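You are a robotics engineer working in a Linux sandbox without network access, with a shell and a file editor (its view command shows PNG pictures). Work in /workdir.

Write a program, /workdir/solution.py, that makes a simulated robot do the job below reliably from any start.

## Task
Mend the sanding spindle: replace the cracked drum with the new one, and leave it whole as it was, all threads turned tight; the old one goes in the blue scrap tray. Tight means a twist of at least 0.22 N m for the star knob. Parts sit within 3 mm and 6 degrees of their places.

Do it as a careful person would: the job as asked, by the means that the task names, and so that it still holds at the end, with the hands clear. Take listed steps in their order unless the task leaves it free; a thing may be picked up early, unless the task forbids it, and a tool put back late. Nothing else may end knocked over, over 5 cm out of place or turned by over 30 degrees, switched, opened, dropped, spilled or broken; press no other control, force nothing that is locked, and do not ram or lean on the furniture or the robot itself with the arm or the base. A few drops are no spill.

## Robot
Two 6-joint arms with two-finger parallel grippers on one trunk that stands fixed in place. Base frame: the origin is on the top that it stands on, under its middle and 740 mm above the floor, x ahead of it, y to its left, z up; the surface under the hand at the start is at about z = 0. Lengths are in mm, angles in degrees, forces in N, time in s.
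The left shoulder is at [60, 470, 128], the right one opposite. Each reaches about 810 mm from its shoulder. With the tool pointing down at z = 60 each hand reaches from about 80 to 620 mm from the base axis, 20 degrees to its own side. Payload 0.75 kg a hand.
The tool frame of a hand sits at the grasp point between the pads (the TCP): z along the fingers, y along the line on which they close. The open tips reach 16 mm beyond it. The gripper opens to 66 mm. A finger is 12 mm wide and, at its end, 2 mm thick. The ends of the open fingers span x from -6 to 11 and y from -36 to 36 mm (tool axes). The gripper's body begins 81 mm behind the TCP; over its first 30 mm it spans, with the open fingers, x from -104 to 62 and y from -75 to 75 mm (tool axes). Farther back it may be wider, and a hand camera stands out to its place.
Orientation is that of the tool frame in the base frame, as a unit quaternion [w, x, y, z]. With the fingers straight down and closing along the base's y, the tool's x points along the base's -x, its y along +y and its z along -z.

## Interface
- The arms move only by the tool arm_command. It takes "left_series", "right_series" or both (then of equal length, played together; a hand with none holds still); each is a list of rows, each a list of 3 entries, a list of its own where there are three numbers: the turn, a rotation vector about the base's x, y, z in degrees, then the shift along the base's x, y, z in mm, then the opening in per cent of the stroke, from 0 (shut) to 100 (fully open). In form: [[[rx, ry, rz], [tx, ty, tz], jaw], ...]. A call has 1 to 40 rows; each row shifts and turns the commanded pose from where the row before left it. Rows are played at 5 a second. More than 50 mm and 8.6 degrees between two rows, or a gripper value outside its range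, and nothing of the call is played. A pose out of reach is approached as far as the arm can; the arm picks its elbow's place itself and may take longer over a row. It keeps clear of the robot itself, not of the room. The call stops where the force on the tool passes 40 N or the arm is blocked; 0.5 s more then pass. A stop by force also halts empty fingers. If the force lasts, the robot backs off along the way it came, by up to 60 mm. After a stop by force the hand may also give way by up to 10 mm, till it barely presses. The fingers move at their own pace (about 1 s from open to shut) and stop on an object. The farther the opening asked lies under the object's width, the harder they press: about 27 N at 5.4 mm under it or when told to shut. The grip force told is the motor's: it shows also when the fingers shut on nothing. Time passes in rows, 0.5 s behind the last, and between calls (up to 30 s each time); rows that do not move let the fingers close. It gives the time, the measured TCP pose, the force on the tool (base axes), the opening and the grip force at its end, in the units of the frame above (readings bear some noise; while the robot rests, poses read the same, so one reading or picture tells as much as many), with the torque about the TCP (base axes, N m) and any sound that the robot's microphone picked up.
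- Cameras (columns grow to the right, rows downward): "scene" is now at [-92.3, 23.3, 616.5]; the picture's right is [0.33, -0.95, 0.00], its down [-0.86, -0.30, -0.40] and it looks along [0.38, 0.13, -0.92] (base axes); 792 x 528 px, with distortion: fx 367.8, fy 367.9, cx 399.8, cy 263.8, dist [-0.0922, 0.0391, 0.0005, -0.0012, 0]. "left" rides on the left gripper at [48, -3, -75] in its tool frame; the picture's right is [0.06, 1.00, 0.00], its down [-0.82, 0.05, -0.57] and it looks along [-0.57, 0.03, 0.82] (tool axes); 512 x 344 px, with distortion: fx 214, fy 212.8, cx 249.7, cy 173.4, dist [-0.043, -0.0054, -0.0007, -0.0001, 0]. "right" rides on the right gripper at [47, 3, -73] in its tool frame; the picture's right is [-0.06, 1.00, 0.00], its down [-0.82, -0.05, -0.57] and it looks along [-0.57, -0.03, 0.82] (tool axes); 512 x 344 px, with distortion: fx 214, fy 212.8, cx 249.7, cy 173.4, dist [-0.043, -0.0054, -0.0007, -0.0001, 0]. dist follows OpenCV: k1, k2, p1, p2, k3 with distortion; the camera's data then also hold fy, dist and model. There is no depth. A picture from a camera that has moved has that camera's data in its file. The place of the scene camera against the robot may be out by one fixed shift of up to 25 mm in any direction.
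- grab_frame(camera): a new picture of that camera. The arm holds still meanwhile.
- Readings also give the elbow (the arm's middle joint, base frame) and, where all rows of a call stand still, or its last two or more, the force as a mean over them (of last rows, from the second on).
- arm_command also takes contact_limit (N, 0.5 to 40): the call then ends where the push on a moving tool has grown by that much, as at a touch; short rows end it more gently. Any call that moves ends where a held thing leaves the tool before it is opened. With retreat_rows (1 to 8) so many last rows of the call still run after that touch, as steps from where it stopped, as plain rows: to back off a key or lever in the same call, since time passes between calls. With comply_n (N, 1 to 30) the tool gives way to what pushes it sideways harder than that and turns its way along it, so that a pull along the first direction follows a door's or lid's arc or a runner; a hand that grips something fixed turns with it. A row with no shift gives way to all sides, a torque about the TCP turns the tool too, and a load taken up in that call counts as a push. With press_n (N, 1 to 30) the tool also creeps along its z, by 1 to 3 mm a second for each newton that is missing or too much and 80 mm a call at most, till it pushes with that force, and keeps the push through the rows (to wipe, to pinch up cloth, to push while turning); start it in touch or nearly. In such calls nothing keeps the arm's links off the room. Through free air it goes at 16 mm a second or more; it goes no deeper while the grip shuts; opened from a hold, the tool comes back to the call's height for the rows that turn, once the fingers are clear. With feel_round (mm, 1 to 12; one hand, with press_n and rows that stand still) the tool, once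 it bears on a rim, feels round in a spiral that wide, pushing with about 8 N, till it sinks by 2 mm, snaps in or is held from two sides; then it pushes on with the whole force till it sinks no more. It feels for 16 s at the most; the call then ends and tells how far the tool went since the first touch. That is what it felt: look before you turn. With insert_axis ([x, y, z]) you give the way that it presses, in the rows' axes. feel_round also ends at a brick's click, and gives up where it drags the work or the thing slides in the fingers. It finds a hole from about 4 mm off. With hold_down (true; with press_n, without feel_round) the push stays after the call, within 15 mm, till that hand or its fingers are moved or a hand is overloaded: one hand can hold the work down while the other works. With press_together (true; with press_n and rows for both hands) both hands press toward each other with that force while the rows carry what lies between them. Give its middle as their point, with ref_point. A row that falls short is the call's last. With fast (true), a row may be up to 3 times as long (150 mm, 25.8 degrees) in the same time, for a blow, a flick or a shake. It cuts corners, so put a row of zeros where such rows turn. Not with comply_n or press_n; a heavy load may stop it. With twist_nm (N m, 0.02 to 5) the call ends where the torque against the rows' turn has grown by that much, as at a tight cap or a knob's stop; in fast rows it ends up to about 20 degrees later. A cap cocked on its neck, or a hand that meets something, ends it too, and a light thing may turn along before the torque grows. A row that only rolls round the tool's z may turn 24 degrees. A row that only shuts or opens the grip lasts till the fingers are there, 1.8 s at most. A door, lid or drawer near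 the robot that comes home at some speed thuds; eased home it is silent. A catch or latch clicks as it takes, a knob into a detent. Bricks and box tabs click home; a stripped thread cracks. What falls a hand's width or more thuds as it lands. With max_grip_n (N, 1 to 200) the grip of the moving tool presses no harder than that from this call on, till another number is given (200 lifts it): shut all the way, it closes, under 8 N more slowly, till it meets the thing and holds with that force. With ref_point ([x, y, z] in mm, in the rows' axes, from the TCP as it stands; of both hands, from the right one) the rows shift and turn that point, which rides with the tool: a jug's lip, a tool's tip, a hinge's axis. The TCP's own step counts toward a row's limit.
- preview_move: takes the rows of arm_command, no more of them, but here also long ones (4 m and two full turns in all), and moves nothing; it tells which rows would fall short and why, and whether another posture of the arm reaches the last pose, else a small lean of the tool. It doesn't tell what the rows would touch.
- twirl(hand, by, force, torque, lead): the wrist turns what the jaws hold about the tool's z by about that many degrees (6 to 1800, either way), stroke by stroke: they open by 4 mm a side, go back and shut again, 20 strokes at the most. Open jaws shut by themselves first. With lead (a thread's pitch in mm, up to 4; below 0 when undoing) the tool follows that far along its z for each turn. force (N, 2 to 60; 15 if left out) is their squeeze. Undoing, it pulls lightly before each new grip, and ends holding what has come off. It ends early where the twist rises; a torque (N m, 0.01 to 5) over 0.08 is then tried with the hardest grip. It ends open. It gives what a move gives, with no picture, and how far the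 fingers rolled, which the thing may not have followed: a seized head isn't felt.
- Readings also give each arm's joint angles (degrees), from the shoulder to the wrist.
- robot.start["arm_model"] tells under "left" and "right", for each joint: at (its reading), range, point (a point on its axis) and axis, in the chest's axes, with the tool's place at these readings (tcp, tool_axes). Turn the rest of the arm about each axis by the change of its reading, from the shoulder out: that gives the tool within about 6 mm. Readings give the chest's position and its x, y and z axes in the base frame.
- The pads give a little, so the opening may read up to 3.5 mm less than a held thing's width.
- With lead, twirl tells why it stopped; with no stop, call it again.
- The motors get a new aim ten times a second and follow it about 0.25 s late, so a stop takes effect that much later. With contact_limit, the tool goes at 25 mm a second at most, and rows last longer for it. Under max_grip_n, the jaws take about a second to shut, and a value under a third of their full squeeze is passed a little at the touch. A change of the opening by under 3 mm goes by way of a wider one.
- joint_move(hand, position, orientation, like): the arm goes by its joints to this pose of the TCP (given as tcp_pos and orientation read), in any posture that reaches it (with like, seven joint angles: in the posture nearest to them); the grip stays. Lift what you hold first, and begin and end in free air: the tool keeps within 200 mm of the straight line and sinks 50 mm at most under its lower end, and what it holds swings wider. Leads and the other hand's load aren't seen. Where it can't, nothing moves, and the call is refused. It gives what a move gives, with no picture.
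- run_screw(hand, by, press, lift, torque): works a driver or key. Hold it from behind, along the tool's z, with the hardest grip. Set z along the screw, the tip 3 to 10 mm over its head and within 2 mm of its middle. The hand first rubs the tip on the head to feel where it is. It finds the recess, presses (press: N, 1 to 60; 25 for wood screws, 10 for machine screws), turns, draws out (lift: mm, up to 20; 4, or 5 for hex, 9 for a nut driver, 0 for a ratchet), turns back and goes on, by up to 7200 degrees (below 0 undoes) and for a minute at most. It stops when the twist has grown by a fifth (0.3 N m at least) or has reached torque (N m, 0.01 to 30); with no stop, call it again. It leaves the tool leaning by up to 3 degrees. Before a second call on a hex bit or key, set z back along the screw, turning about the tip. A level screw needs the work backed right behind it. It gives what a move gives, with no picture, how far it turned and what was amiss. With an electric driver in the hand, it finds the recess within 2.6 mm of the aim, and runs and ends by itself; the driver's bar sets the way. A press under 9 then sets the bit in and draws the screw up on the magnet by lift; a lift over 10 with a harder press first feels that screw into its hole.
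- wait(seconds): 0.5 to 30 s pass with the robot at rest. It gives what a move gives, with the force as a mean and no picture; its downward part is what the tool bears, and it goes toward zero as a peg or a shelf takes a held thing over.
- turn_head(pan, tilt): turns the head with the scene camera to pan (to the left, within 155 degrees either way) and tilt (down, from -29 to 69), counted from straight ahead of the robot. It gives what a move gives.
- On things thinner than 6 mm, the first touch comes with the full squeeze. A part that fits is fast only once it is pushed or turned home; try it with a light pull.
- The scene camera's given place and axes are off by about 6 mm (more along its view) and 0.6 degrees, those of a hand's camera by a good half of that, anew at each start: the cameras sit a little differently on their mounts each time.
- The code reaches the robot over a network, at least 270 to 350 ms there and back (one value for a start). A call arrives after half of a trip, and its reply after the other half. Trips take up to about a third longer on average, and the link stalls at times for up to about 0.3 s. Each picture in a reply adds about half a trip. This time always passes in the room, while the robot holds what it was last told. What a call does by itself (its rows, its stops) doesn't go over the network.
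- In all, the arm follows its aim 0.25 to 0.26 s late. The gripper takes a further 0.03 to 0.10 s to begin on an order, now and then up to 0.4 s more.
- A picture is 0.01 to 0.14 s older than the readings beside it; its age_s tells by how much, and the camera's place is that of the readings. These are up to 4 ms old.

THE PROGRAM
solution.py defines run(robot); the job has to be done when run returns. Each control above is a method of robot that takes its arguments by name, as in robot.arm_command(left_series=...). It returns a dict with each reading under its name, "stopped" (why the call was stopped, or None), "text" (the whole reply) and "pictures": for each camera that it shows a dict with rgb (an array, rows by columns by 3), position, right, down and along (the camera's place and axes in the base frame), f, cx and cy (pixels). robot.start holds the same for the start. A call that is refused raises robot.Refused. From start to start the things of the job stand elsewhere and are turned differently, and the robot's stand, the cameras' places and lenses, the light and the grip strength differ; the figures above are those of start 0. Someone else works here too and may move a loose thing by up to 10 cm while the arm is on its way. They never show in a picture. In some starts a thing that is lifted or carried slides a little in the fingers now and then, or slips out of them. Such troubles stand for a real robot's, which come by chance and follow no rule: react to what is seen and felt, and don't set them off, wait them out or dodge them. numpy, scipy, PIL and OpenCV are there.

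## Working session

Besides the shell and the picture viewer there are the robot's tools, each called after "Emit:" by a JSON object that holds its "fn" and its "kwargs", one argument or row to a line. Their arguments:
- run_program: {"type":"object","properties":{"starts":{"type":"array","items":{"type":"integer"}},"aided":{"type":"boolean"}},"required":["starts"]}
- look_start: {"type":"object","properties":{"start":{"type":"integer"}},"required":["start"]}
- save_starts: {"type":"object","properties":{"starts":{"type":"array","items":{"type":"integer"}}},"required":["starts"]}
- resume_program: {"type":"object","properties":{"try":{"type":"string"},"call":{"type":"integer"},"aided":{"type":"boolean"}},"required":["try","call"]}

Start 0 reads:
time_s: 0.0
left_tcp_pos: [270.3, 100.4, 284.0]
left_orientation: [-0.003, 0.003, 1.0, 0.006]
left_contact_force: [0.7, -1.1, 0.8]
left_moment: [0.02, -0.02, 0.02]
left_grip_width: 65.9
left_gripper_force: 0.0
left_joint angles: [60.3, 16.0, 0.0, 57.7, 0.1, 107.1, 60.0]
left_elbow: [128.9, 348.1, 400.2]
right_tcp_pos: [310.2, -168.2, 284.2]
right_orientation: [-0.005, -0.003, 1.0, -0.006]
right_contact_force: [-0.6, 0.6, -0.7]
right_moment: [0.01, -0.03, 0.02]
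right_grip_width: 65.9
right_gripper_force: 0.1
right_joint angles: [50.3, 8.4, 0.0, 68.5, 0.1, 104.0, 50.0]
right_elbow: [125.9, -391.2, 415.8]
chest position: [0.1, 0.0, 128.2]
chest axes: [[1.0, 0.0004, 0.0], [-0.0004, 1.0, 0.0], [0.0, 0.0, 1.0]]
head pan, tilt: [19.0, 66.2]
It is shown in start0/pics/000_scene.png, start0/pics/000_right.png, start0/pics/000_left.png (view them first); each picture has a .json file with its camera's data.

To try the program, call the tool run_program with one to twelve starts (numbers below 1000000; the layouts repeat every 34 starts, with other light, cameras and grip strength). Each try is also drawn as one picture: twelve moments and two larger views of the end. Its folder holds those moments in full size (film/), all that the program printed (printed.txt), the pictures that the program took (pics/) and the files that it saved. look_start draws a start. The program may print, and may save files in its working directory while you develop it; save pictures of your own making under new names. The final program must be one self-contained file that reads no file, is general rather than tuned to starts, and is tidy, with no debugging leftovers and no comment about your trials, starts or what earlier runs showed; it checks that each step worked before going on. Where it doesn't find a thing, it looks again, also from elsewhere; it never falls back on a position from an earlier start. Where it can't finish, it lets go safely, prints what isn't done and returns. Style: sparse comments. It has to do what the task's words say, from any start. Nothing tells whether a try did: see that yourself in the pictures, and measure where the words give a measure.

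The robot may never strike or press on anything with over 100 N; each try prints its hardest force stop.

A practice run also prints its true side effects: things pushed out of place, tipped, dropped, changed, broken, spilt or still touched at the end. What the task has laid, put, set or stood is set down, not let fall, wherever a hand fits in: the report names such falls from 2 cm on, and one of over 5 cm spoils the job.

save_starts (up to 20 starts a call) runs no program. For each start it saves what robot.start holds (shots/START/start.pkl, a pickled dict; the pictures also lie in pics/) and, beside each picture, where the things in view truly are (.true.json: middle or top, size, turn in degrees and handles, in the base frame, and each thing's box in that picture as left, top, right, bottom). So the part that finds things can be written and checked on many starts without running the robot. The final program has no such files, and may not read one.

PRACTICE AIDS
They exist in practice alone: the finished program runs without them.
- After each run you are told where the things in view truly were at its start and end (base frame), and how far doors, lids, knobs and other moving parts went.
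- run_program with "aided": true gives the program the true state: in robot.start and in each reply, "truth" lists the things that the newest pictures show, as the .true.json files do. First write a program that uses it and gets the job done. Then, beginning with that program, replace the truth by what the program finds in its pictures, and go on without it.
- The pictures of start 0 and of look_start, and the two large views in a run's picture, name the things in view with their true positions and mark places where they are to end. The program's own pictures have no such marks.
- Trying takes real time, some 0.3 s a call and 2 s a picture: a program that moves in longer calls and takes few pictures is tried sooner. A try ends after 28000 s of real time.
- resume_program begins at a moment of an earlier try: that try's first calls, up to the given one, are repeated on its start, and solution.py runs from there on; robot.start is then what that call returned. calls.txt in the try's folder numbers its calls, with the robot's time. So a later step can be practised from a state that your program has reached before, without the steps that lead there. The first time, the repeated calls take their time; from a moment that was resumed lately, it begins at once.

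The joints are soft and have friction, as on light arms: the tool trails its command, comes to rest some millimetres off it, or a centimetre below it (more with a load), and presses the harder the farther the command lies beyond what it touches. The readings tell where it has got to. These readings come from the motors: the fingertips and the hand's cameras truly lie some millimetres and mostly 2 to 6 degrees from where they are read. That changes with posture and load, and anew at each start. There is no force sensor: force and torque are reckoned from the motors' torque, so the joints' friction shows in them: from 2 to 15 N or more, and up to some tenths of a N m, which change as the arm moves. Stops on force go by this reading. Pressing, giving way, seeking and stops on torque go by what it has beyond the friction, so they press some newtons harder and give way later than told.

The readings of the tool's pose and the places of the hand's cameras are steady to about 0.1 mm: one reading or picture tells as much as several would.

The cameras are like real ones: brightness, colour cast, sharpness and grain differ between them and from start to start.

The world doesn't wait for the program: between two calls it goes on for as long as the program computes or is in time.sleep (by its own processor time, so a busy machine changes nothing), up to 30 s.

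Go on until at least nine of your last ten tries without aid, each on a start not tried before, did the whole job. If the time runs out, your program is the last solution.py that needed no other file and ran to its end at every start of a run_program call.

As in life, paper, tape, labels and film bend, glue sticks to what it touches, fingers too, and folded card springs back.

```bash
cd /workdir; ls -laR . | head -50; cat start0/pics/*.json; nproc; free -g
```

```text
.:
total 16
drwxr-xr-x  4 agent agent 4096 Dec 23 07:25 .
drwxr-xr-x 22 root  root  4096 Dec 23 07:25 ..
drwxr-xr-x  2 agent agent 4096 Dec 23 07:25 pics
drwxr-xr-x  3 agent agent 4096 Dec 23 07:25 start0

./pics:
total 8
drwxr-xr-x 2 agent agent 4096 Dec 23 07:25 .
drwxr-xr-x 4 agent agent 4096 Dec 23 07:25 ..

./start0:
total 12
drwxr-xr-x 3 agent agent 4096 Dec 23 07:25 .
drwxr-xr-x 4 agent agent 4096 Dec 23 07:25 ..
drwxr-xr-x 2 agent agent 4096 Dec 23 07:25 pics

./start0/pics:
total 1000
drwxr-xr-x 2 agent agent   4096 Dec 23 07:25 .
drwxr-xr-x 3 agent agent   4096 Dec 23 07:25 ..
-rw-r--r-- 1 agent agent    273 Jan  1  1970 000_left.json
-rw-r--r-- 1 agent agent 244623 Jan  1  1970 000_left.png
-rw-r--r-- 1 agent agent    278 Jan  1  1970 000_right.json
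-rw-r--r-- 1 agent agent 242838 Jan  1  1970 000_right.png
-rw-r--r-- 1 agent agent    272 Jan  1  1970 000_scene.json
-rw-r--r-- 1 agent agent 508959 Jan  1  1970 000_scene.png
{"position": [222.4, 96.5, 359.5], "right": [-0.0535, 0.9985, 0.0124], "down": [0.8219, 0.037, 0.5685], "along": [0.5671, 0.0406, -0.8226], "f": 214.0, "cx": 249.7, "cy": 173.4, "fy": 212.8, "dist": [-0.043, -0.0054, -0.0007, -0.0001, 0], "model": "radial", "age_s": 0.032}{"position": [263.5, -165.2, 358.4], "right": [0.0568, 0.9983, -0.0127], "down": [0.8234, -0.0396, 0.5661], "along": [0.5646, -0.0427, -0.8243], "f": 214.0, "cx": 249.7, "cy": 173.4, "fy": 212.8, "dist": [-0.043, -0.0054, -0.0007, -0.0001, 0], "model": "radial", "age_s": 0.038}{"position": [-92.3, 23.3, 616.5], "right": [0.3267, -0.9451, 0.0], "down": [-0.8648, -0.2989, -0.4034], "along": [0.3813, 0.1318, -0.915], "f": 367.8, "cx": 399.8, "cy": 263.8, "fy": 367.9, "dist": [-0.0922, 0.0391, 0.0005, -0.0012, 0], "model": "radial", "age_s": 0.036}2
               total        used        free      shared  buff/cache   available
Mem:               3           0           3           0           0           3
Swap:              0           0           0
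```

View /workdir/start0/pics/000_scene.png

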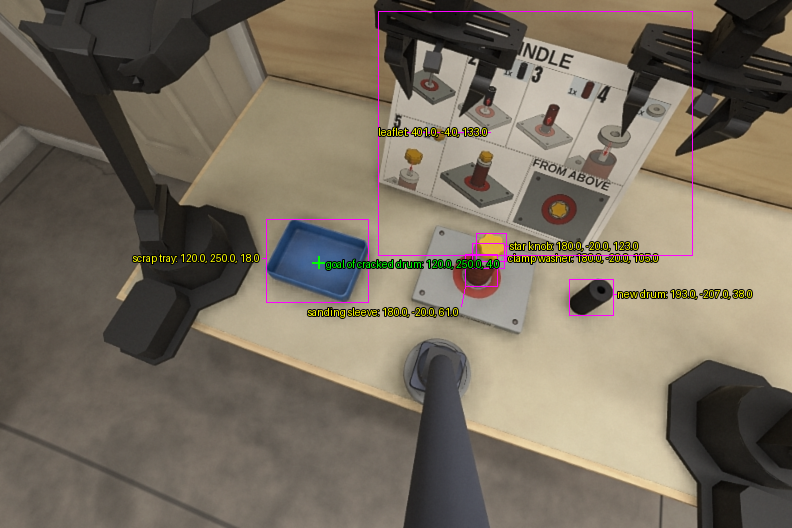

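View /workdir/start0/pics/000_right.png

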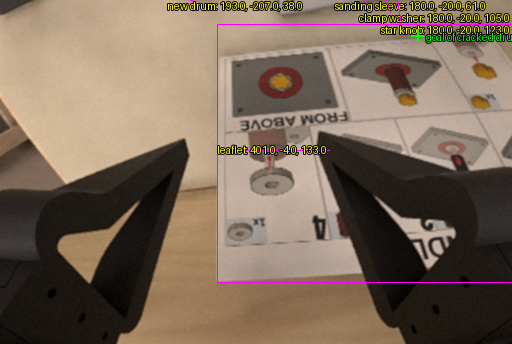

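View /workdir/start0/pics/000_left.png

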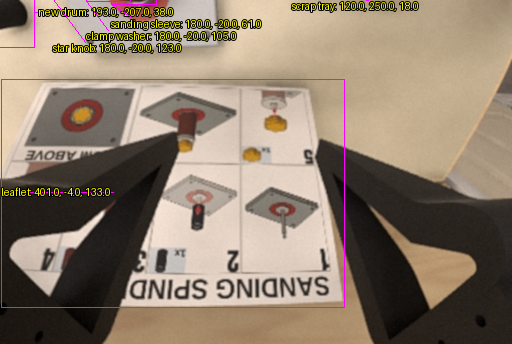

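Emit:
{"fn": "save_starts", "kwargs": {
  "starts": [0,1,2,3,4,5,6,7,8,9,10,11,12,13,14,15,16,17,18,19]
}}

```text
shots/0: start.pkl, pics/000_scene.true.json, pics/000_right.true.json, pics/000_left.true.json
shots/1: start.pkl, pics/000_scene.true.json, pics/000_right.true.json, pics/000_left.true.json
shots/2: start.pkl, pics/000_scene.true.json, pics/000_right.true.json, pics/000_left.true.json
shots/3: start.pkl, pics/000_scene.true.json, pics/000_right.true.json, pics/000_left.true.json
shots/4: start.pkl, pics/000_scene.true.json, pics/000_right.true.json, pics/000_left.true.json
shots/5: start.pkl, pics/000_scene.true.json, pics/000_right.true.json, pics/000_left.true.json
shots/6: start.pkl, pics/000_scene.true.json, pics/000_right.true.json, pics/000_left.true.json
shots/7: start.pkl, pics/000_scene.true.json, pics/000_right.true.json, pics/000_left.true.json
shots/8: start.pkl, pics/000_scene.true.json, pics/000_right.true.json, pics/000_left.true.json
shots/9: start.pkl, pics/000_scene.true.json, pics/000_right.true.json, pics/000_left.true.json
shots/10: start.pkl, pics/000_scene.true.json, pics/000_right.true.json, pics/000_left.true.json
shots/11: start.pkl, pics/000_scene.true.json, pics/000_right.true.json, pics/000_left.true.json
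shots/12: start.pkl, pics/000_scene.true.json, pics/000_right.true.json, pics/000_left.true.json
shots/13: start.pkl, pics/000_scene.true.json, pics/000_right.true.json, pics/000_left.true.json
shots/14: start.pkl, pics/000_scene.true.json, pics/000_right.true.json, pics/000_left.true.json
shots/15: start.pkl, pics/000_scene.true.json, pics/000_right.true.json, pics/000_left.true.json
shots/16: start.pkl, pics/000_scene.true.json, pics/000_right.true.json, pics/000_left.true.json
shots/17: start.pkl, pics/000_scene.true.json, pics/000_right.true.json, pics/000_left.true.json
shots/18: start.pkl, pics/000_scene.true.json, pics/000_right.true.json, pics/000_left.true.json
shots/19: start.pkl, pics/000_scene.true.json, pics/000_right.true.json, pics/000_left.true.json
```

```bash
cd /workdir; ls -R shots | head -40; cat shots/0/pics/*.true.json; python3 -c "
import pickle
d=pickle.load(open('shots/0/start.pkl','rb'))
for k,v in d.items():
    if k!='pictures': print(k, repr(v))
for k,v in d['pictures'].items(): print(k,{a:(b if a!='rgb' else b.shape) for a,b in v.items()})
"; python3 -V; pip list 2>/dev/null
```

```text
shots:
0
1
10
11
12
13
14
15
16
17
18
19
2
3
4
5
6
7
8
9

shots/0:
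pics
start.pkl

shots/0/pics:
000_left.json
000_left.png
000_left.true.json
000_right.json
000_right.png
000_right.true.json
000_scene.json
000_scene.png
000_scene.true.json

shots/1:
pics
start.pkl
{"time_s": 0.0, "things": [{"name": "new drum", "centre": [193.0, -207.0, 38.0], "size": [38.0, 38.0, 76.0], "yaw": -36.0, "tilt": 0, "foot_top_z": [0.0, 76.0], "box": [-40, -18, 34, 47]}, {"name": "sanding sleeve", "centre": [180.0, -20.0, 61.0], "size": [43.0, 43.0, 79.0], "yaw": -90.0, "tilt": 0, "foot_top_z": [22.0, 101.0], "box": [111, -54, 156, 4]}, {"name": "clamp washer", "centre": [180.0, -20.0, 105.0], "size": [44.0, 44.0, 13.0], "yaw": -90.0, "tilt": 0, "foot_top_z": [98.0, 111.0], "box": [86, -65, 130, 1]}, {"name": "star knob", "centre": [180.0, -20.0, 123.0], "size": [39.0, 39.0, 24.0], "yaw": -90.0, "tilt": 0, "foot_top_z": [111.0, 135.0], "box": [53, -68, 118, -1]}, {"name": "blue scrap tray", "top": [120.0, 250.0, 4.0], "size": [142.0, 102.0], "yaw": -90.0}, {"name": "leaflet", "centre": [401.0, -4.0, 133.0], "size": [420.0, 193.0, 265.0], "yaw": -94.0, "tilt": 0, "foot_top_z": [0.0, 265.0], "box": [1, 79, 344, 307]}, {"name": "scrap tray", "centre": [120.0, 250.0, 18.0], "size": [150.0, 110.0, 35.0], "yaw": -90.0, "tilt": 0, "foot_top_z": [0.0, 35.0], "box": [292, -95, 445, -13]}]}{"time_s": 0.0, "things": [{"name": "new drum", "centre": [193.0, -207.0, 38.0], "size": [38.0, 38.0, 76.0], "yaw": -36.0, "tilt": 0, "foot_top_z": [0.0, 76.0], "box": [167, -62, 217, -5]}, {"name": "sanding sleeve", "centre": [180.0, -20.0, 61.0], "size": [43.0, 43.0, 79.0], "yaw": -90.0, "tilt": 0, "foot_top_z": [22.0, 101.0], "box": [335, -92, 393, -45]}, {"name": "clamp washer", "centre": [180.0, -20.0, 105.0], "size": [44.0, 44.0, 13.0], "yaw": -90.0, "tilt": 0, "foot_top_z":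 [98.0, 111.0], "box": [366, -88, 415, -62]}, {"name": "star knob", "centre": [180.0, -20.0, 123.0], "size": [39.0, 39.0, 24.0], "yaw": -90.0, "tilt": 0, "foot_top_z": [111.0, 135.0], "box": [386, -84, 417, -72]}, {"name": "blue scrap tray", "top": [120.0, 250.0, 4.0], "size": [142.0, 102.0], "yaw": -90.0}, {"name": "leaflet", "centre": [401.0, -4.0, 133.0], "size": [420.0, 193.0, 265.0], "yaw": -94.0, "tilt": 0, "foot_top_z": [0.0, 265.0], "box": [217, 24, 555, 282]}, {"name": "scrap tray", "centre": [120.0, 250.0, 18.0], "size": [150.0, 110.0, 35.0], "yaw": -90.0, "tilt": 0, "foot_top_z": [0.0, 35.0]}]}{"time_s": 0.0, "things": [{"name": "new drum", "centre": [193.0, -207.0, 38.0], "size": [38.0, 38.0, 76.0], "yaw": -36.0, "tilt": 0, "foot_top_z": [0.0, 76.0], "box": [569, 279, 613, 315]}, {"name": "sanding sleeve", "centre": [180.0, -20.0, 61.0], "size": [43.0, 43.0, 79.0], "yaw": -90.0, "tilt": 0, "foot_top_z": [22.0, 101.0], "box": [465, 254, 497, 286]}, {"name": "clamp washer", "centre": [180.0, -20.0, 105.0], "size": [44.0, 44.0, 13.0], "yaw": -90.0, "tilt": 0, "foot_top_z": [98.0, 111.0], "box": [472, 243, 504, 268]}, {"name": "star knob", "centre": [180.0, -20.0, 123.0], "size": [39.0, 39.0, 24.0], "yaw": -90.0, "tilt": 0, "foot_top_z": [111.0, 135.0], "box": [476, 233, 506, 261]}, {"name": "blue scrap tray", "top": [120.0, 250.0, 4.0], "size": [142.0, 102.0], "yaw": -90.0}, {"name": "leaflet", "centre": [401.0, -4.0, 133.0], "size": [420.0, 193.0, 265.0], "yaw": -94.0, "tilt": 0, "foot_top_z": [0.0, 265.0], "box": [378, 11, 692, 255]}, {"name": "scrap tray", "centre": [120.0, 250.0, 18.0], "size": [150.0, 110.0, 35.0], "yaw": -90.0, "tilt": 0, "foot_top_z": [0.0, 35.0], "box": [266, 219, 368, 302]}]}stopped None
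text 'time_s: 0.0\nleft_tcp_pos: [270.3, 100.4, 284.0]\nleft_orientation: [-0.003, 0.003, 1.0, 0.006]\nleft_contact_force: [0.7, -1.1, 0.8]\nleft_moment: [0.02, -0.02, 0.02]\nleft_grip_width: 65.9\nleft_gripper_force: 0.0\nleft_joint angles: [60.3, 16.0, 0.0, 57.7, 0.1, 107.1, 60.0]\nleft_elbow: [128.9, 348.1, 400.2]\nright_tcp_pos: [310.2, -168.2, 284.2]\nright_orientation: [-0.005, -0.003, 1.0, -0.006]\nright_contact_force: [-0.6, 0.6, -0.7]\nright_moment: [0.01, -0.03, 0.02]\nright_grip_width: 65.9\nright_gripper_force: 0.1\nright_joint angles: [50.3, 8.4, 0.0, 68.5, 0.1, 104.0, 50.0]\nright_elbow: [125.9, -391.2, 415.8]\nchest position: [0.1, 0.0, 128.2]\nchest axes: [[1.0, 0.0004, 0.0], [-0.0004, 1.0, 0.0], [0.0, 0.0, 1.0]]\nhead pan, tilt: [19.0, 66.2]'
time_s 0.0
left_tcp_pos [270.3, 100.4, 284.0]
left_orientation [-0.003, 0.003, 1.0, 0.006]
left_contact_force [0.7, -1.1, 0.8]
left_moment [0.02, -0.02, 0.02]
left_grip_width 65.9
left_gripper_force 0.0
left_joint angles [60.3, 16.0, 0.0, 57.7, 0.1, 107.1, 60.0]
left_elbow [128.9, 348.1, 400.2]
right_tcp_pos [310.2, -168.2, 284.2]
right_orientation [-0.005, -0.003, 1.0, -0.006]
right_contact_force [-0.6, 0.6, -0.7]
right_moment [0.01, -0.03, 0.02]
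right_grip_width 65.9
right_gripper_force 0.1
right_joint angles [50.3, 8.4, 0.0, 68.5, 0.1, 104.0, 50.0]
right_elbow [125.9, -391.2, 415.8]
chest position [0.1, 0.0, 128.2]
chest axes [[1.0, 0.0004, 0.0], [-0.0004, 1.0, 0.0], [0.0, 0.0, 1.0]]
head pan, tilt [19.0, 66.2]
arm_model {'left': {'at': [60.32, 16.03, 0.0, 57.73, 0.07, 107.11, 60.01], 'range': [[-175.0, 175.0], [-104.0, 70.0], [0.0, 0.0], [2.0, 178.0], [-175.0, 175.0], [-105.0, 126.0], [-175.0, 175.0]], 'point': [[60.0, 470.0, -48.0], [60.0, 470.0, 0.0], [60.0, 470.0, 0.0], [129.3, 348.3, 271.9], [224.4, 181.5, 327.9], [271.9, 98.1, 355.8], [271.1, 99.4, 251.1]], 'axis': [[0.0, 0.0, -1.0], [0.8688, 0.4951, 0.0], [0.0, 0.0, 0.0], [0.8688, 0.4951, 0.0], [-0.4753, 0.8342, -0.2797], [0.869, 0.4948, -0.0011], [0.0084, -0.0126, 0.9999]], 'slides': [False, False, False, False, False, False, False], 'tcp': [270.3, 100.6, 156.1], 'tool_axes': [[-1.0, 0.0051, 0.0077], [0.0052, 0.9999, 0.0125], [-0.0077, 0.0126, -0.9999]]}, 'right': {'at': [50.31, 8.44, 0.0, 68.48, 0.07, 104.02, 50.04], 'range': [[-175.0, 175.0], [-104.0, 70.0], [0.0, 0.0], [2.0, 178.0], [-175.0, 175.0], [-105.0, 126.0], [-175.0, 175.0]], 'point': [[60.0, -470.0, -48.0], [60.0, -470.0, 0.0], [60.0, -470.0, 0.0], [125.7, -390.8, 288.0], [250.2, -240.9, 333.3], [312.4, -165.9, 355.9], [311.2, -167.2, 251.2]], 'axis': [[0.0, 0.0, 1.0], [-0.7695, 0.6387, 0.0], [0.0, 0.0, 0.0], [-0.7695, 0.6387, 0.0], [0.6221, 0.7495, 0.2263], [-0.7697, 0.6384, 0.0013], [-0.0114, -0.0118, -0.9999]], 'slides': [False, False, False, False, False, False, False], 'tcp': [310.2, -168.3, 156.2], 'tool_axes': [[-0.9999, -0.0042, 0.0107], [-0.0043, 0.9999, -0.0117], [-0.0106, -0.0118, -0.9999]]}}
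scene {'position': array([-92.3,  23.3, 616.5]), 'right': array([ 0.3267, -0.9451,  0.    ]), 'down': array([-0.8648, -0.2989, -0.4034]), 'along': array([ 0.3813,  0.1318, -0.915 ]), 'f': 367.8, 'cx': 399.8, 'cy': 263.8, 'fy': 367.9, 'dist': array([-0.0922,  0.0391,  0.0005, -0.0012,  0.    ]), 'model': 'radial', 'age_s': 0.036, 'rgb': (528, 792, 3)}
right {'position': array([ 263.5, -165.2,  358.4]), 'right': array([ 0.0568,  0.9983, -0.0127]), 'down': array([ 0.8234, -0.0396,  0.5661]), 'along': array([ 0.5646, -0.0427, -0.8243]), 'f': 214.0, 'cx': 249.7, 'cy': 173.4, 'fy': 212.8, 'dist': array([-0.043 , -0.0054, -0.0007, -0.0001,  0.    ]), 'model': 'radial', 'age_s': 0.038, 'rgb': (344, 512, 3)}
left {'position': array([222.4,  96.5, 359.5]), 'right': array([-0.0535,  0.9985,  0.0124]), 'down': array([0.8219, 0.037 , 0.5685]), 'along': array([ 0.5671,  0.0406, -0.8226]), 'f': 214.0, 'cx': 249.7, 'cy': 173.4, 'fy': 212.8, 'dist': array([-0.043 , -0.0054, -0.0007, -0.0001,  0.    ]), 'model': 'radial', 'age_s': 0.032, 'rgb': (344, 512, 3)}
Python 3.13.15
```

Emit:
{"fn": "save_starts", "kwargs": {
  "starts": [20,21,22,23,24,25,26,27,28,29,30,31,32,33]
}}

```text
shots/20: start.pkl, pics/000_scene.true.json, pics/000_right.true.json, pics/000_left.true.json
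shots/21: start.pkl, pics/000_scene.true.json, pics/000_right.true.json, pics/000_left.true.json
shots/22: start.pkl, pics/000_scene.true.json, pics/000_right.true.json, pics/000_left.true.json
shots/23: start.pkl, pics/000_scene.true.json, pics/000_right.true.json, pics/000_left.true.json
shots/24: start.pkl, pics/000_scene.true.json, pics/000_right.true.json, pics/000_left.true.json
shots/25: start.pkl, pics/000_scene.true.json, pics/000_right.true.json, pics/000_left.true.json
shots/26: start.pkl, pics/000_scene.true.json, pics/000_right.true.json, pics/000_left.true.json
shots/27: start.pkl, pics/000_scene.true.json, pics/000_right.true.json, pics/000_left.true.json
shots/28: start.pkl, pics/000_scene.true.json, pics/000_right.true.json, pics/000_left.true.json
shots/29: start.pkl, pics/000_scene.true.json, pics/000_right.true.json, pics/000_left.true.json
shots/30: start.pkl, pics/000_scene.true.json, pics/000_right.true.json, pics/000_left.true.json
shots/31: start.pkl, pics/000_scene.true.json, pics/000_right.true.json, pics/000_left.true.json
shots/32: start.pkl, pics/000_scene.true.json, pics/000_right.true.json, pics/000_left.true.json
shots/33: start.pkl, pics/000_scene.true.json, pics/000_right.true.json, pics/000_left.true.json
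```

```bash
cd /workdir; python3 -c "
import json,pickle,glob
for s in range(20):
    d=pickle.load(open(f'shots/{s}/start.pkl','rb'))
    th={}
    for c in ['scene','left','right']:
        for t in json.load(open(f'shots/{s}/pics/000_{c}.true.json'))['things']: th[t['name']]=t
    print(s, d['head pan, tilt'], d['left_tcp_pos'], d['right_tcp_pos'], d['arm_model']['left']['point'][1], d['arm_model']['right']['point'][1], d['chest position'])
    for n,t in th.items(): print('    ',n,t.get('centre',t.get('top')),t['size'],t['yaw'],t.get('foot_top_z'))
"; python3 -c "import cv2,scipy,numpy;print(cv2.__version__,scipy.__version__,numpy.__version__)"
```

```text
0 [19.0, 66.2] [270.3, 100.4, 284.0] [310.2, -168.2, 284.2] [60.0, 470.0, 0.0] [60.0, -470.0, 0.0] [0.1, 0.0, 128.2]
     new drum [193.0, -207.0, 38.0] [38.0, 38.0, 76.0] -36.0 [0.0, 76.0]
     sanding sleeve [180.0, -20.0, 61.0] [43.0, 43.0, 79.0] -90.0 [22.0, 101.0]
     clamp washer [180.0, -20.0, 105.0] [44.0, 44.0, 13.0] -90.0 [98.0, 111.0]
     star knob [180.0, -20.0, 123.0] [39.0, 39.0, 24.0] -90.0 [111.0, 135.0]
     blue scrap tray [120.0, 250.0, 4.0] [142.0, 102.0] -90.0 None
     leaflet [401.0, -4.0, 133.0] [420.0, 193.0, 265.0] -94.0 [0.0, 265.0]
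     scrap tray [120.0, 250.0, 18.0] [150.0, 110.0, 35.0] -90.0 [0.0, 35.0]
1 [-2.5, 68.8] [320.9, 147.1, 284.1] [271.2, -98.9, 305.2] [60.0, 470.0, 0.0] [60.0, -470.0, 0.0] [0.0, -0.0, 128.0]
     new drum [161.0, -137.0, 38.0] [38.0, 38.0, 76.0] 55.0 [0.0, 76.0]
     sanding sleeve [180.0, -20.0, 61.0] [43.0, 43.0, 79.0] -90.0 [22.0, 101.0]
     clamp washer [180.0, -20.0, 105.0] [44.0, 44.0, 13.0] -90.0 [98.0, 111.0]
     star knob [180.0, -20.0, 123.0] [39.0, 39.0, 24.0] -90.0 [111.0, 135.0]
     blue scrap tray [120.0, 250.0, 4.0] [142.0, 102.0] -90.0 None
     leaflet [403.0, -12.0, 133.0] [420.0, 193.0, 265.0] -87.0 [0.0, 265.0]
     scrap tray [120.0, 250.0, 18.0] [150.0, 110.0, 35.0] -90.0 [0.0, 35.0]
2 [-1.4, 69.0] [276.1, 84.5, 283.7] [318.2, -152.4, 284.1] [60.0, 470.0, 0.0] [60.0, -470.0, 0.0] [0.0, 0.1, 128.1]
     new drum [22.0, -196.0, 38.0] [38.0, 38.0, 76.0] -44.0 [0.0, 76.0]
     sanding sleeve [180.0, -20.0, 61.0] [43.0, 43.0, 79.0] -90.0 [22.0, 101.0]
     clamp washer [180.0, -20.0, 105.0] [44.0, 44.0, 13.0] -90.0 [98.0, 111.0]
     star knob [180.0, -20.0, 123.0] [39.0, 39.0, 24.0] -90.0 [111.0, 135.0]
     blue scrap tray [120.0, 250.0, 4.0] [142.0, 102.0] -90.0 None
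     leaflet [355.0, 66.0, 133.0] [420.0, 193.0, 265.0] -88.0 [0.0, 265.0]
     scrap tray [120.0, 250.0, 18.0] [150.0, 110.0, 35.0] -90.0 [0.0, 35.0]
3 [10.9, 66.1] [313.3, 163.8, 284.5] [268.2, -106.1, 283.7] [60.0, 470.0, 0.0] [60.0, -470.0, 0.0] [-0.0, -0.2, 128.0]
     new drum [190.0, -197.0, 38.0] [38.0, 38.0, 76.0] 7.0 [0.0, 76.0]
     sanding sleeve [180.0, -20.0, 61.0] [43.0, 43.0, 79.0] -90.0 [22.0, 101.0]
     clamp washer [180.0, -20.0, 105.0] [44.0, 44.0, 13.0] -90.0 [98.0, 111.0]
     star knob [180.0, -20.0, 123.0] [39.0, 39.0, 24.0] -90.0 [111.0, 135.0]
     blue scrap tray [120.0, 250.0, 4.0] [142.0, 102.0] -90.0 None
     leaflet [376.0, 73.0, 133.0] [420.0, 193.0, 265.0] -87.0 [0.0, 265.0]
     scrap tray [120.0, 250.0, 18.0] [150.0, 110.0, 35.0] -90.0 [0.0, 35.0]
4 [15.9, 61.5] [269.1, 103.6, 283.8] [312.6, -163.7, 284.1] [60.0, 470.0, 0.0] [60.0, -470.0, 0.0] [0.0, -0.2, 128.0]
     new drum [94.0, -226.0, 38.0] [38.0, 38.0, 76.0] -135.0 [0.0, 76.0]
     sanding sleeve [180.0, -20.0, 61.0] [43.0, 43.0, 79.0] -90.0 [22.0, 101.0]
     clamp washer [180.0, -20.0, 105.0] [44.0, 44.0, 13.0] -90.0 [98.0, 111.0]
     star knob [180.0, -20.0, 123.0] [39.0, 39.0, 24.0] -90.0 [111.0, 135.0]
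     blue scrap tray [120.0, 250.0, 4.0] [142.0, 102.0] -90.0 None
     leaflet [367.0, -41.0, 133.0] [420.0, 193.0, 265.0] -85.0 [0.0, 265.0]
     scrap tray [120.0, 250.0, 18.0] [150.0, 110.0, 35.0] -90.0 [0.0, 35.0]
5 [22.7, 63.9] [276.9, 80.2, 283.5] [309.8, -169.4, 284.1] [60.0, 470.0, 0.0] [60.0, -470.0, 0.0] [0.0, 0.0, 127.8]
     new drum [159.0, -237.0, 38.0] [38.0, 38.0, 76.0] 128.0 [0.0, 76.0]
     sanding sleeve [180.0, -20.0, 61.0] [43.0, 43.0, 79.0] -90.0 [22.0, 101.0]
     clamp washer [180.0, -20.0, 105.0] [44.0, 44.0, 13.0] -90.0 [98.0, 111.0]
     star knob [180.0, -20.0, 123.0] [39.0, 39.0, 24.0] -90.0 [111.0, 135.0]
     blue scrap tray [120.0, 250.0, 4.0] [142.0, 102.0] -90.0 None
     leaflet [420.0, -102.0, 133.0] [420.0, 193.0, 265.0] -90.0 [0.0, 265.0]
     scrap tray [120.0, 250.0, 18.0] [150.0, 110.0, 35.0] -90.0 [0.0, 35.0]
6 [0.9, 68.8] [321.8, 145.7, 284.4] [271.1, -98.4, 283.8] [60.0, 470.0, 0.0] [60.0, -470.0, 0.0] [0.2, 0.0, 128.0]
     new drum [246.0, -172.0, 38.0] [38.0, 38.0, 76.0] 116.0 [0.0, 76.0]
     sanding sleeve [180.0, -20.0, 61.0] [43.0, 43.0, 79.0] -90.0 [22.0, 101.0]
     clamp washer [180.0, -20.0, 105.0] [44.0, 44.0, 13.0] -90.0 [98.0, 111.0]
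     star knob [180.0, -20.0, 123.0] [39.0, 39.0, 24.0] -90.0 [111.0, 135.0]
     blue scrap tray [120.0, 250.0, 4.0] [142.0, 102.0] -90.0 None
     leaflet [385.0, 106.0, 133.0] [420.0, 193.0, 265.0] -97.0 [0.0, 265.0]
     scrap tray [120.0, 250.0, 18.0] [150.0, 110.0, 35.0] -90.0 [0.0, 35.0]
7 [4.0, 59.4] [325.1, 138.4, 284.6] [270.3, -101.4, 284.2] [60.0, 470.0, 0.0] [60.0, -470.0, 0.0] [-0.1, 0.2, 128.0]
     new drum [132.0, -191.0, 38.0] [38.0, 38.0, 76.0] 136.0 [0.0, 76.0]
     sanding sleeve [180.0, -20.0, 61.0] [43.0, 43.0, 79.0] -90.0 [22.0, 101.0]
     clamp washer [180.0, -20.0, 105.0] [44.0, 44.0, 13.0] -90.0 [98.0, 111.0]
     star knob [180.0, -20.0, 123.0] [39.0, 39.0, 24.0] -90.0 [111.0, 135.0]
     blue scrap tray [120.0, 250.0, 4.0] [142.0, 102.0] -90.0 None
     leaflet [389.0, -6.0, 133.0] [420.0, 193.0, 265.0] -84.0 [0.0, 265.0]
     scrap tray [120.0, 250.0, 18.0] [150.0, 110.0, 35.0] -90.0 [0.0, 35.0]
8 [2.4, 68.8] [268.7, 104.6, 283.5] [320.5, -147.9, 283.8] [60.0, 470.0, 0.0] [60.0, -470.0, 0.0] [0.1, 0.0, 128.1]
     new drum [24.0, -227.0, 38.0] [38.0, 38.0, 76.0] -144.0 [0.0, 76.0]
     sanding sleeve [180.0, -20.0, 61.0] [43.0, 43.0, 79.0] -90.0 [22.0, 101.0]
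     clamp washer [180.0, -20.0, 105.0] [44.0, 44.0, 13.0] -90.0 [98.0, 111.0]
     star knob [180.0, -20.0, 123.0] [39.0, 39.0, 24.0] -90.0 [111.0, 135.0]
     blue scrap tray [120.0, 250.0, 4.0] [142.0, 102.0] -90.0 None
     leaflet [359.0, -131.0, 133.0] [420.0, 193.0, 265.0] -103.0 [0.0, 265.0]
     scrap tray [120.0, 250.0, 18.0] [150.0, 110.0, 35.0] -90.0 [0.0, 35.0]
9 [19.3, 67.5] [269.2, 104.3, 284.2] [278.7, -76.7, 283.3] [60.0, 470.0, 0.0] [60.0, -470.0, 0.0] [0.1, -0.2, 128.1]
     new drum [158.0, -164.0, 38.0] [38.0, 38.0, 76.0] 88.0 [0.0, 76.0]
     sanding sleeve [180.0, -20.0, 61.0] [43.0, 43.0, 79.0] -90.0 [22.0, 101.0]
     clamp washer [180.0, -20.0, 105.0] [44.0, 44.0, 13.0] -90.0 [98.0, 111.0]
     star knob [180.0, -20.0, 123.0] [39.0, 39.0, 24.0] -90.0 [111.0, 135.0]
     blue scrap tray [120.0, 250.0, 4.0] [142.0, 102.0] -90.0 None
     leaflet [414.0, -5.0, 133.0] [420.0, 193.0, 265.0] -87.0 [0.0, 265.0]
     scrap tray [120.0, 250.0, 18.0] [150.0, 110.0, 35.0] -90.0 [0.0, 35.0]
10 [1.4, 66.9] [272.5, 94.3, 283.9] [267.1, -107.9, 284.5] [60.0, 470.0, 0.0] [60.0, -470.0, 0.0] [0.1, -0.1, 128.0]
     new drum [163.0, -209.0, 38.0] [38.0, 38.0, 76.0] 152.0 [0.0, 76.0]
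     sanding sleeve [180.0, -20.0, 61.0] [43.0, 43.0, 79.0] -90.0 [22.0, 101.0]
     clamp washer [180.0, -20.0, 105.0] [44.0, 44.0, 13.0] -90.0 [98.0, 111.0]
     star knob [180.0, -20.0, 123.0] [39.0, 39.0, 24.0] -90.0 [111.0, 135.0]
     blue scrap tray [120.0, 250.0, 4.0] [142.0, 102.0] -90.0 None
     leaflet [405.0, -79.0, 133.0] [420.0, 193.0, 265.0] -93.0 [0.0, 265.0]
     scrap tray [120.0, 250.0, 18.0] [150.0, 110.0, 35.0] -90.0 [0.0, 35.0]
11 [32.4, 62.8] [298.1, 190.2, 284.7] [279.5, -73.6, 283.4] [60.0, 470.0, 0.0] [60.0, -470.0, 0.0] [-0.1, -0.0, 127.9]
     new drum [279.0, -9.0, 38.0] [38.0, 38.0, 76.0] 132.0 [0.0, 76.0]
     sanding sleeve [180.0, -20.0, 61.0] [43.0, 43.0, 79.0] -90.0 [22.0, 101.0]
     clamp washer [180.0, -20.0, 105.0] [44.0, 44.0, 13.0] -90.0 [98.0, 111.0]
     star knob [180.0, -20.0, 123.0] [39.0, 39.0, 24.0] -90.0 [111.0, 135.0]
     blue scrap tray [120.0, 250.0, 4.0] [142.0, 102.0] -90.0 None
     leaflet [424.0, -4.0, 133.0] [420.0, 193.0, 265.0] -91.0 [0.0, 265.0]
     scrap tray [120.0, 250.0, 18.0] [150.0, 110.0, 35.0] -90.0 [0.0, 35.0]
12 [-9.4, 65.4] [275.5, 85.5, 283.5] [330.3, -256.1, 285.0] [60.0, 470.0, 0.0] [60.0, -470.0, 0.0] [-0.1, -0.0, 128.0]
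     new drum [40.0, -108.0, 38.0] [38.0, 38.0, 76.0] -50.0 [0.0, 76.0]
     sanding sleeve [180.0, -70.0, 61.0] [43.0, 43.0, 79.0] -90.0 [22.0, 101.0]
     clamp washer [180.0, -70.0, 105.0] [44.0, 44.0, 13.0] -90.0 [98.0, 111.0]
     star knob [180.0, -70.0, 123.0] [39.0, 39.0, 24.0] -90.0 [111.0, 135.0]
     blue scrap tray [120.0, 200.0, 4.0] [142.0, 102.0] -90.0 None
     leaflet [368.0, -71.0, 133.0] [420.0, 193.0, 265.0] -96.0 [0.0, 265.0]
     scrap tray [120.0, 200.0, 18.0] [150.0, 110.0, 35.0] -90.0 [0.0, 35.0]
13 [-1.2, 63.8] [278.6, 73.3, 283.4] [283.5, -211.8, 285.2] [60.0, 470.0, 0.0] [60.0, -470.0, 0.0] [-0.1, 0.1, 127.9]
     new drum [140.0, -350.0, 38.0] [38.0, 38.0, 76.0] 51.0 [0.0, 76.0]
     sanding sleeve [180.0, -20.0, 61.0] [43.0, 43.0, 79.0] -90.0 [22.0, 101.0]
     clamp washer [180.0, -20.0, 105.0] [44.0, 44.0, 13.0] -90.0 [98.0, 111.0]
     star knob [180.0, -20.0, 123.0] [39.0, 39.0, 24.0] -90.0 [111.0, 135.0]
     blue scrap tray [120.0, 250.0, 4.0] [142.0, 102.0] -90.0 None
     leaflet [353.0, -96.0, 133.0] [420.0, 193.0, 265.0] -94.0 [0.0, 265.0]
     scrap tray [120.0, 250.0, 18.0] [150.0, 110.0, 35.0] -90.0 [0.0, 35.0]
14 [5.0, 66.1] [310.0, 169.5, 284.6] [270.6, -99.3, 284.2] [60.0, 470.0, 0.0] [60.0, -470.0, 0.0] [-0.1, 0.0, 127.9]
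     new drum [239.0, -167.0, 38.0] [38.0, 38.0, 76.0] -31.0 [0.0, 76.0]
     sanding sleeve [180.0, -20.0, 61.0] [43.0, 43.0, 79.0] -90.0 [22.0, 101.0]
     clamp washer [180.0, -20.0, 105.0] [44.0, 44.0, 13.0] -90.0 [98.0, 111.0]
     star knob [180.0, -20.0, 123.0] [39.0, 39.0, 24.0] -90.0 [111.0, 135.0]
     blue scrap tray [120.0, 250.0, 4.0] [142.0, 102.0] -90.0 None
     leaflet [398.0, -52.0, 133.0] [420.0, 193.0, 265.0] -95.0 [0.0, 265.0]
     scrap tray [120.0, 250.0, 18.0] [150.0, 110.0, 35.0] -90.0 [0.0, 35.0]
15 [15.6, 59.3] [273.4, 92.7, 284.2] [269.8, -101.7, 283.7] [60.0, 470.0, 0.0] [60.0, -470.0, 0.0] [-0.1, -0.1, 127.9]
     new drum [223.0, -206.0, 38.0] [38.0, 38.0, 76.0] 116.0 [0.0, 76.0]
     sanding sleeve [180.0, -20.0, 61.0] [43.0, 43.0, 79.0] -90.0 [22.0, 101.0]
     clamp washer [180.0, -20.0, 105.0] [44.0, 44.0, 13.0] -90.0 [98.0, 111.0]
     star knob [180.0, -20.0, 123.0] [39.0, 39.0, 24.0] -90.0 [111.0, 135.0]
     blue scrap tray [120.0, 250.0, 4.0] [142.0, 102.0] -90.0 None
     leaflet [376.0, -54.0, 133.0] [420.0, 193.0, 265.0] -91.0 [0.0, 265.0]
     scrap tray [120.0, 250.0, 18.0] [150.0, 110.0, 35.0] -90.0 [0.0, 35.0]
16 [3.7, 69.5] [298.7, 189.4, 305.6] [277.2, -79.9, 283.8] [60.0, 470.0, 0.0] [60.0, -470.0, 0.0] [0.2, 0.1, 128.0]
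     new drum [23.0, -139.0, 38.0] [38.0, 38.0, 76.0] -120.0 [0.0, 76.0]
     sanding sleeve [180.0, -20.0, 61.0] [43.0, 43.0, 79.0] -90.0 [22.0, 101.0]
     clamp washer [180.0, -20.0, 105.0] [44.0, 44.0, 13.0] -90.0 [98.0, 111.0]
     star knob [180.0, -20.0, 123.0] [39.0, 39.0, 24.0] -90.0 [111.0, 135.0]
     blue scrap tray [120.0, 250.0, 4.0] [142.0, 102.0] -90.0 None
     leaflet [391.0, 88.0, 133.0] [420.0, 193.0, 265.0] -89.0 [0.0, 265.0]
     scrap tray [120.0, 250.0, 18.0] [150.0, 110.0, 35.0] -90.0 [0.0, 35.0]
17 [8.1, 66.3] [325.0, 138.7, 284.1] [324.1, -139.7, 283.6] [60.0, 470.0, 0.0] [60.0, -470.0, 0.0] [-0.0, -0.0, 128.0]
     new drum [153.0, -160.0, 38.0] [38.0, 38.0, 76.0] -142.0 [0.0, 76.0]
     sanding sleeve [180.0, -20.0, 61.0] [43.0, 43.0, 79.0] -90.0 [22.0, 101.0]
     clamp washer [180.0, -20.0, 105.0] [44.0, 44.0, 13.0] -90.0 [98.0, 111.0]
     star knob [180.0, -20.0, 123.0] [39.0, 39.0, 24.0] -90.0 [111.0, 135.0]
     blue scrap tray [120.0, 250.0, 4.0] [142.0, 102.0] -90.0 None
     leaflet [366.0, -69.0, 133.0] [420.0, 193.0, 265.0] -88.0 [0.0, 265.0]
     scrap tray [120.0, 250.0, 18.0] [150.0, 110.0, 35.0] -90.0 [0.0, 35.0]
18 [-19.6, 68.8] [396.4, 469.5, 279.0] [385.1, -389.0, 285.3] [60.0, 470.0, 0.0] [60.0, -470.0, 0.0] [0.1, -0.1, 127.9]
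     new drum [-8.0, -305.0, 38.0] [38.0, 38.0, 76.0] -179.0 [0.0, 76.0]
     sanding sleeve [180.0, -70.0, 61.0] [43.0, 43.0, 79.0] -90.0 [22.0, 101.0]
     clamp washer [180.0, -70.0, 105.0] [44.0, 44.0, 13.0] -90.0 [98.0, 111.0]
     star knob [180.0, -70.0, 123.0] [39.0, 39.0, 24.0] -90.0 [111.0, 135.0]
     blue scrap tray [120.0, 200.0, 4.0] [142.0, 102.0] -90.0 None
4.12.0 1.16.1 2.3.5Traceback (most recent call last):
  File "<string>", line 9, in <module>
    for n,t in th.items(): print('    ',n,t.get('centre',t.get('top')),t['size'],t['yaw'],t.get('foot_top_z'))
                                                                       ~^^^^^^^^
KeyError: 'size'
```

```bash
cd /workdir; python3 -c "
import json,pickle,glob
for s in range(18,34):
    d=pickle.load(open(f'shots/{s}/start.pkl','rb'))
    th={}
    for c in ['scene','left','right']:
        for t in json.load(open(f'shots/{s}/pics/000_{c}.true.json'))['things']: th[t['name']]=t
    print(s, d['head pan, tilt'], d['left_tcp_pos'], d['right_tcp_pos'],d['scene']['position'] if 'scene' in d else d['pictures']['scene']['position'])
    print('    ',' | '.join(f\"{n} {t.get('centre',t.get('top'))} {t.get('yaw')}\" for n,t in th.items() if n not in ('clamp washer','sanding sleeve','blue scrap tray')))
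    if s==18: print(th)
"
python3 -c "
from PIL import Image
for k in range(3):
  W=Image.new('RGB',(528*4,352*3))
  for i in range(12):
    s=k*12+i
    if s<34: W.paste(Image.open(f'shots/{s}/pics/000_scene.png').resize((528,352)),(i%4*528,i//4*352))
  W.save(f'/tmp/m{k}.png')
"
```

```text
18 [-19.6, 68.8] [396.4, 469.5, 279.0] [385.1, -389.0, 285.3] [-96.8 -22.5 613.4]
     new drum [-8.0, -305.0, 38.0] -179.0 | star knob [180.0, -70.0, 123.0] -90.0 | door lever [572.0, 712.0, 281.0] None
{'new drum': {'name': 'new drum', 'centre': [-8.0, -305.0, 38.0], 'size': [38.0, 38.0, 76.0], 'yaw': -179.0, 'tilt': 0, 'foot_top_z': [0.0, 76.0]}, 'sanding sleeve': {'name': 'sanding sleeve', 'centre': [180.0, -70.0, 61.0], 'size': [43.0, 43.0, 79.0], 'yaw': -90.0, 'tilt': 0, 'foot_top_z': [22.0, 101.0]}, 'clamp washer': {'name': 'clamp washer', 'centre': [180.0, -70.0, 105.0], 'size': [44.0, 44.0, 13.0], 'yaw': -90.0, 'tilt': 0, 'foot_top_z': [98.0, 111.0]}, 'star knob': {'name': 'star knob', 'centre': [180.0, -70.0, 123.0], 'size': [39.0, 39.0, 24.0], 'yaw': -90.0, 'tilt': 0, 'foot_top_z': [111.0, 135.0]}, 'blue scrap tray': {'name': 'blue scrap tray', 'top': [120.0, 200.0, 4.0], 'size': [142.0, 102.0], 'yaw': -90.0}, 'door lever': {'name': 'door lever', 'centre': [572.0, 712.0, 281.0], 'handles': [[494.0, 742.0, 282.0]], 'moves': 'turns', 'axis': [-1.0, 0.0, 0.0], 'pivot': [552.0, 672.0, 280.0], 'now': -0.0, 'shut_open': [0.0, 40.0]}}
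19 [-8.7, 66.9] [272.7, 94.2, 284.3] [299.6, -187.5, 284.9] [-90.3 -10.7 615.7]
     new drum [74.0, -289.0, 38.0] 173.0 | star knob [180.0, -20.0, 123.0] -90.0 | leaflet [378.0, 59.0, 133.0] -80.0 | scrap tray [120.0, 250.0, 18.0] -90.0
20 [9.3, 68.8] [396.7, 471.1, 280.0] [302.0, -289.2, 285.1] [-93.8  10.8 613.4]
     new drum [119.0, -314.0, 38.0] 18.0 | star knob [180.0, -70.0, 123.0] -90.0 | leaflet [385.0, -121.0, 133.0] -89.0
21 [28.3, 68.8] [280.6, 66.6, 283.3] [332.0, -253.4, 284.8] [-101.    31.9  613.4]
     new drum [11.0, -93.0, 38.0] 139.0 | star knob [180.0, -70.0, 123.0] -90.0 | leaflet [379.0, -125.0, 133.0] -101.0 | scrap tray [120.0, 200.0, 18.0] -90.0
22 [0.0, 66.7] [267.3, 107.7, 283.9] [321.7, -144.1, 284.3] [-89.2   0.  615.9]
     new drum [161.0, -270.0, 38.0] 106.0 | star knob [180.0, -20.0, 123.0] -90.0 | leaflet [358.0, 10.0, 133.0] -86.0 | scrap tray [120.0, 250.0, 18.0] -90.0
23 [-1.7, 59.5] [270.9, 98.9, 283.9] [297.0, -190.8, 285.1] [-77.2  -2.4 625.5]
     new drum [154.0, -281.0, 38.0] 177.0 | star knob [180.0, -20.0, 123.0] -90.0 | leaflet [352.0, 75.0, 133.0] -87.0 | scrap tray [120.0, 250.0, 18.0] -90.0
24 [15.8, 59.6] [267.1, 110.4, 284.1] [273.3, -92.3, 283.9] [-80.5  22.4 625.4]
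     new drum [214.0, -213.0, 38.0] 26.0 | star knob [180.0, -20.0, 123.0] -90.0 | leaflet [354.0, 52.0, 133.0] -87.0 | scrap tray [120.0, 250.0, 18.0] -90.0
25 [5.6, 63.4] [314.3, 161.4, 284.4] [276.4, -82.5, 283.5] [-83.9   7.4 620.2]
     new drum [204.0, -134.0, 38.0] 83.0 | star knob [180.0, -20.0, 123.0] -90.0 | leaflet [381.0, -72.0, 133.0] -82.0 | scrap tray [120.0, 250.0, 18.0] -90.0
26 [11.3, 61.8] [268.3, 106.1, 283.5] [303.0, -180.9, 284.7] [-82.4  15.5 622.3]
     new drum [101.0, -220.0, 38.0] 153.0 | star knob [180.0, -20.0, 123.0] -90.0 | leaflet [383.0, 67.0, 133.0] -81.0 | scrap tray [120.0, 250.0, 18.0] -90.0
27 [1.5, 66.8] [269.0, 104.6, 283.7] [312.8, -162.8, 284.0] [-89.4   1.8 615.8]
     new drum [157.0, -220.0, 38.0] 96.0 | star knob [180.0, -20.0, 123.0] -90.0 | leaflet [397.0, -74.0, 133.0] -86.0 | scrap tray [120.0, 250.0, 18.0] -90.0
28 [15.9, 68.8] [278.7, 74.2, 283.5] [311.3, -166.8, 284.4] [-95.5  18.3 613.4]
     new drum [42.0, -239.0, 38.0] -20.0 | star knob [180.0, -20.0, 123.0] -90.0 | leaflet [410.0, -20.0, 133.0] -89.0 | scrap tray [120.0, 250.0, 18.0] -90.0
29 [11.1, 66.1] [314.6, 160.4, 284.0] [276.4, -84.0, 283.8] [-89.6  13.8 616.6]
     new drum [54.0, -138.0, 38.0] -179.0 | star knob [180.0, -20.0, 123.0] -90.0 | leaflet [401.0, -125.0, 133.0] -85.0 | scrap tray [120.0, 250.0, 18.0] -90.0
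30 [0.3, 68.6] [277.4, 79.7, 283.3] [304.5, -178.7, 284.8] [-9.270e+01  4.000e-01  6.135e+02]
     new drum [38.0, -274.0, 38.0] -101.0 | star knob [180.0, -20.0, 123.0] -90.0 | leaflet [379.0, 59.0, 133.0] -83.0 | scrap tray [120.0, 250.0, 18.0] -90.0
31 [8.4, 59.2] [396.2, 471.0, 279.9] [380.3, -359.9, 285.1] [-77.5  12.1 626.1]
     new drum [133.0, -268.0, 38.0] 76.0 | star knob [180.0, -70.0, 123.0] -90.0 | door lever [572.0, 712.0, 281.0] None | leaflet [376.0, -82.0, 133.0] -99.0
32 [19.1, 60.0] [277.1, 77.6, 283.7] [304.5, -179.7, 284.9] [-82.4  26.9 624.9]
     new drum [70.0, -141.0, 38.0] -20.0 | star knob [180.0, -70.0, 123.0] -90.0 | leaflet [419.0, -149.0, 133.0] -92.0 | scrap tray [120.0, 200.0, 18.0] -90.0
33 [37.1, 68.8] [261.8, 122.9, 316.2] [277.2, -79.4, 283.6] [-106.5   40.5  613.5]
     new drum [80.0, -89.0, 38.0] -32.0 | star knob [180.0, -20.0, 123.0] -90.0 | leaflet [381.0, -133.0, 133.0] -83.0 | scrap tray [120.0, 250.0, 18.0] -90.0
```

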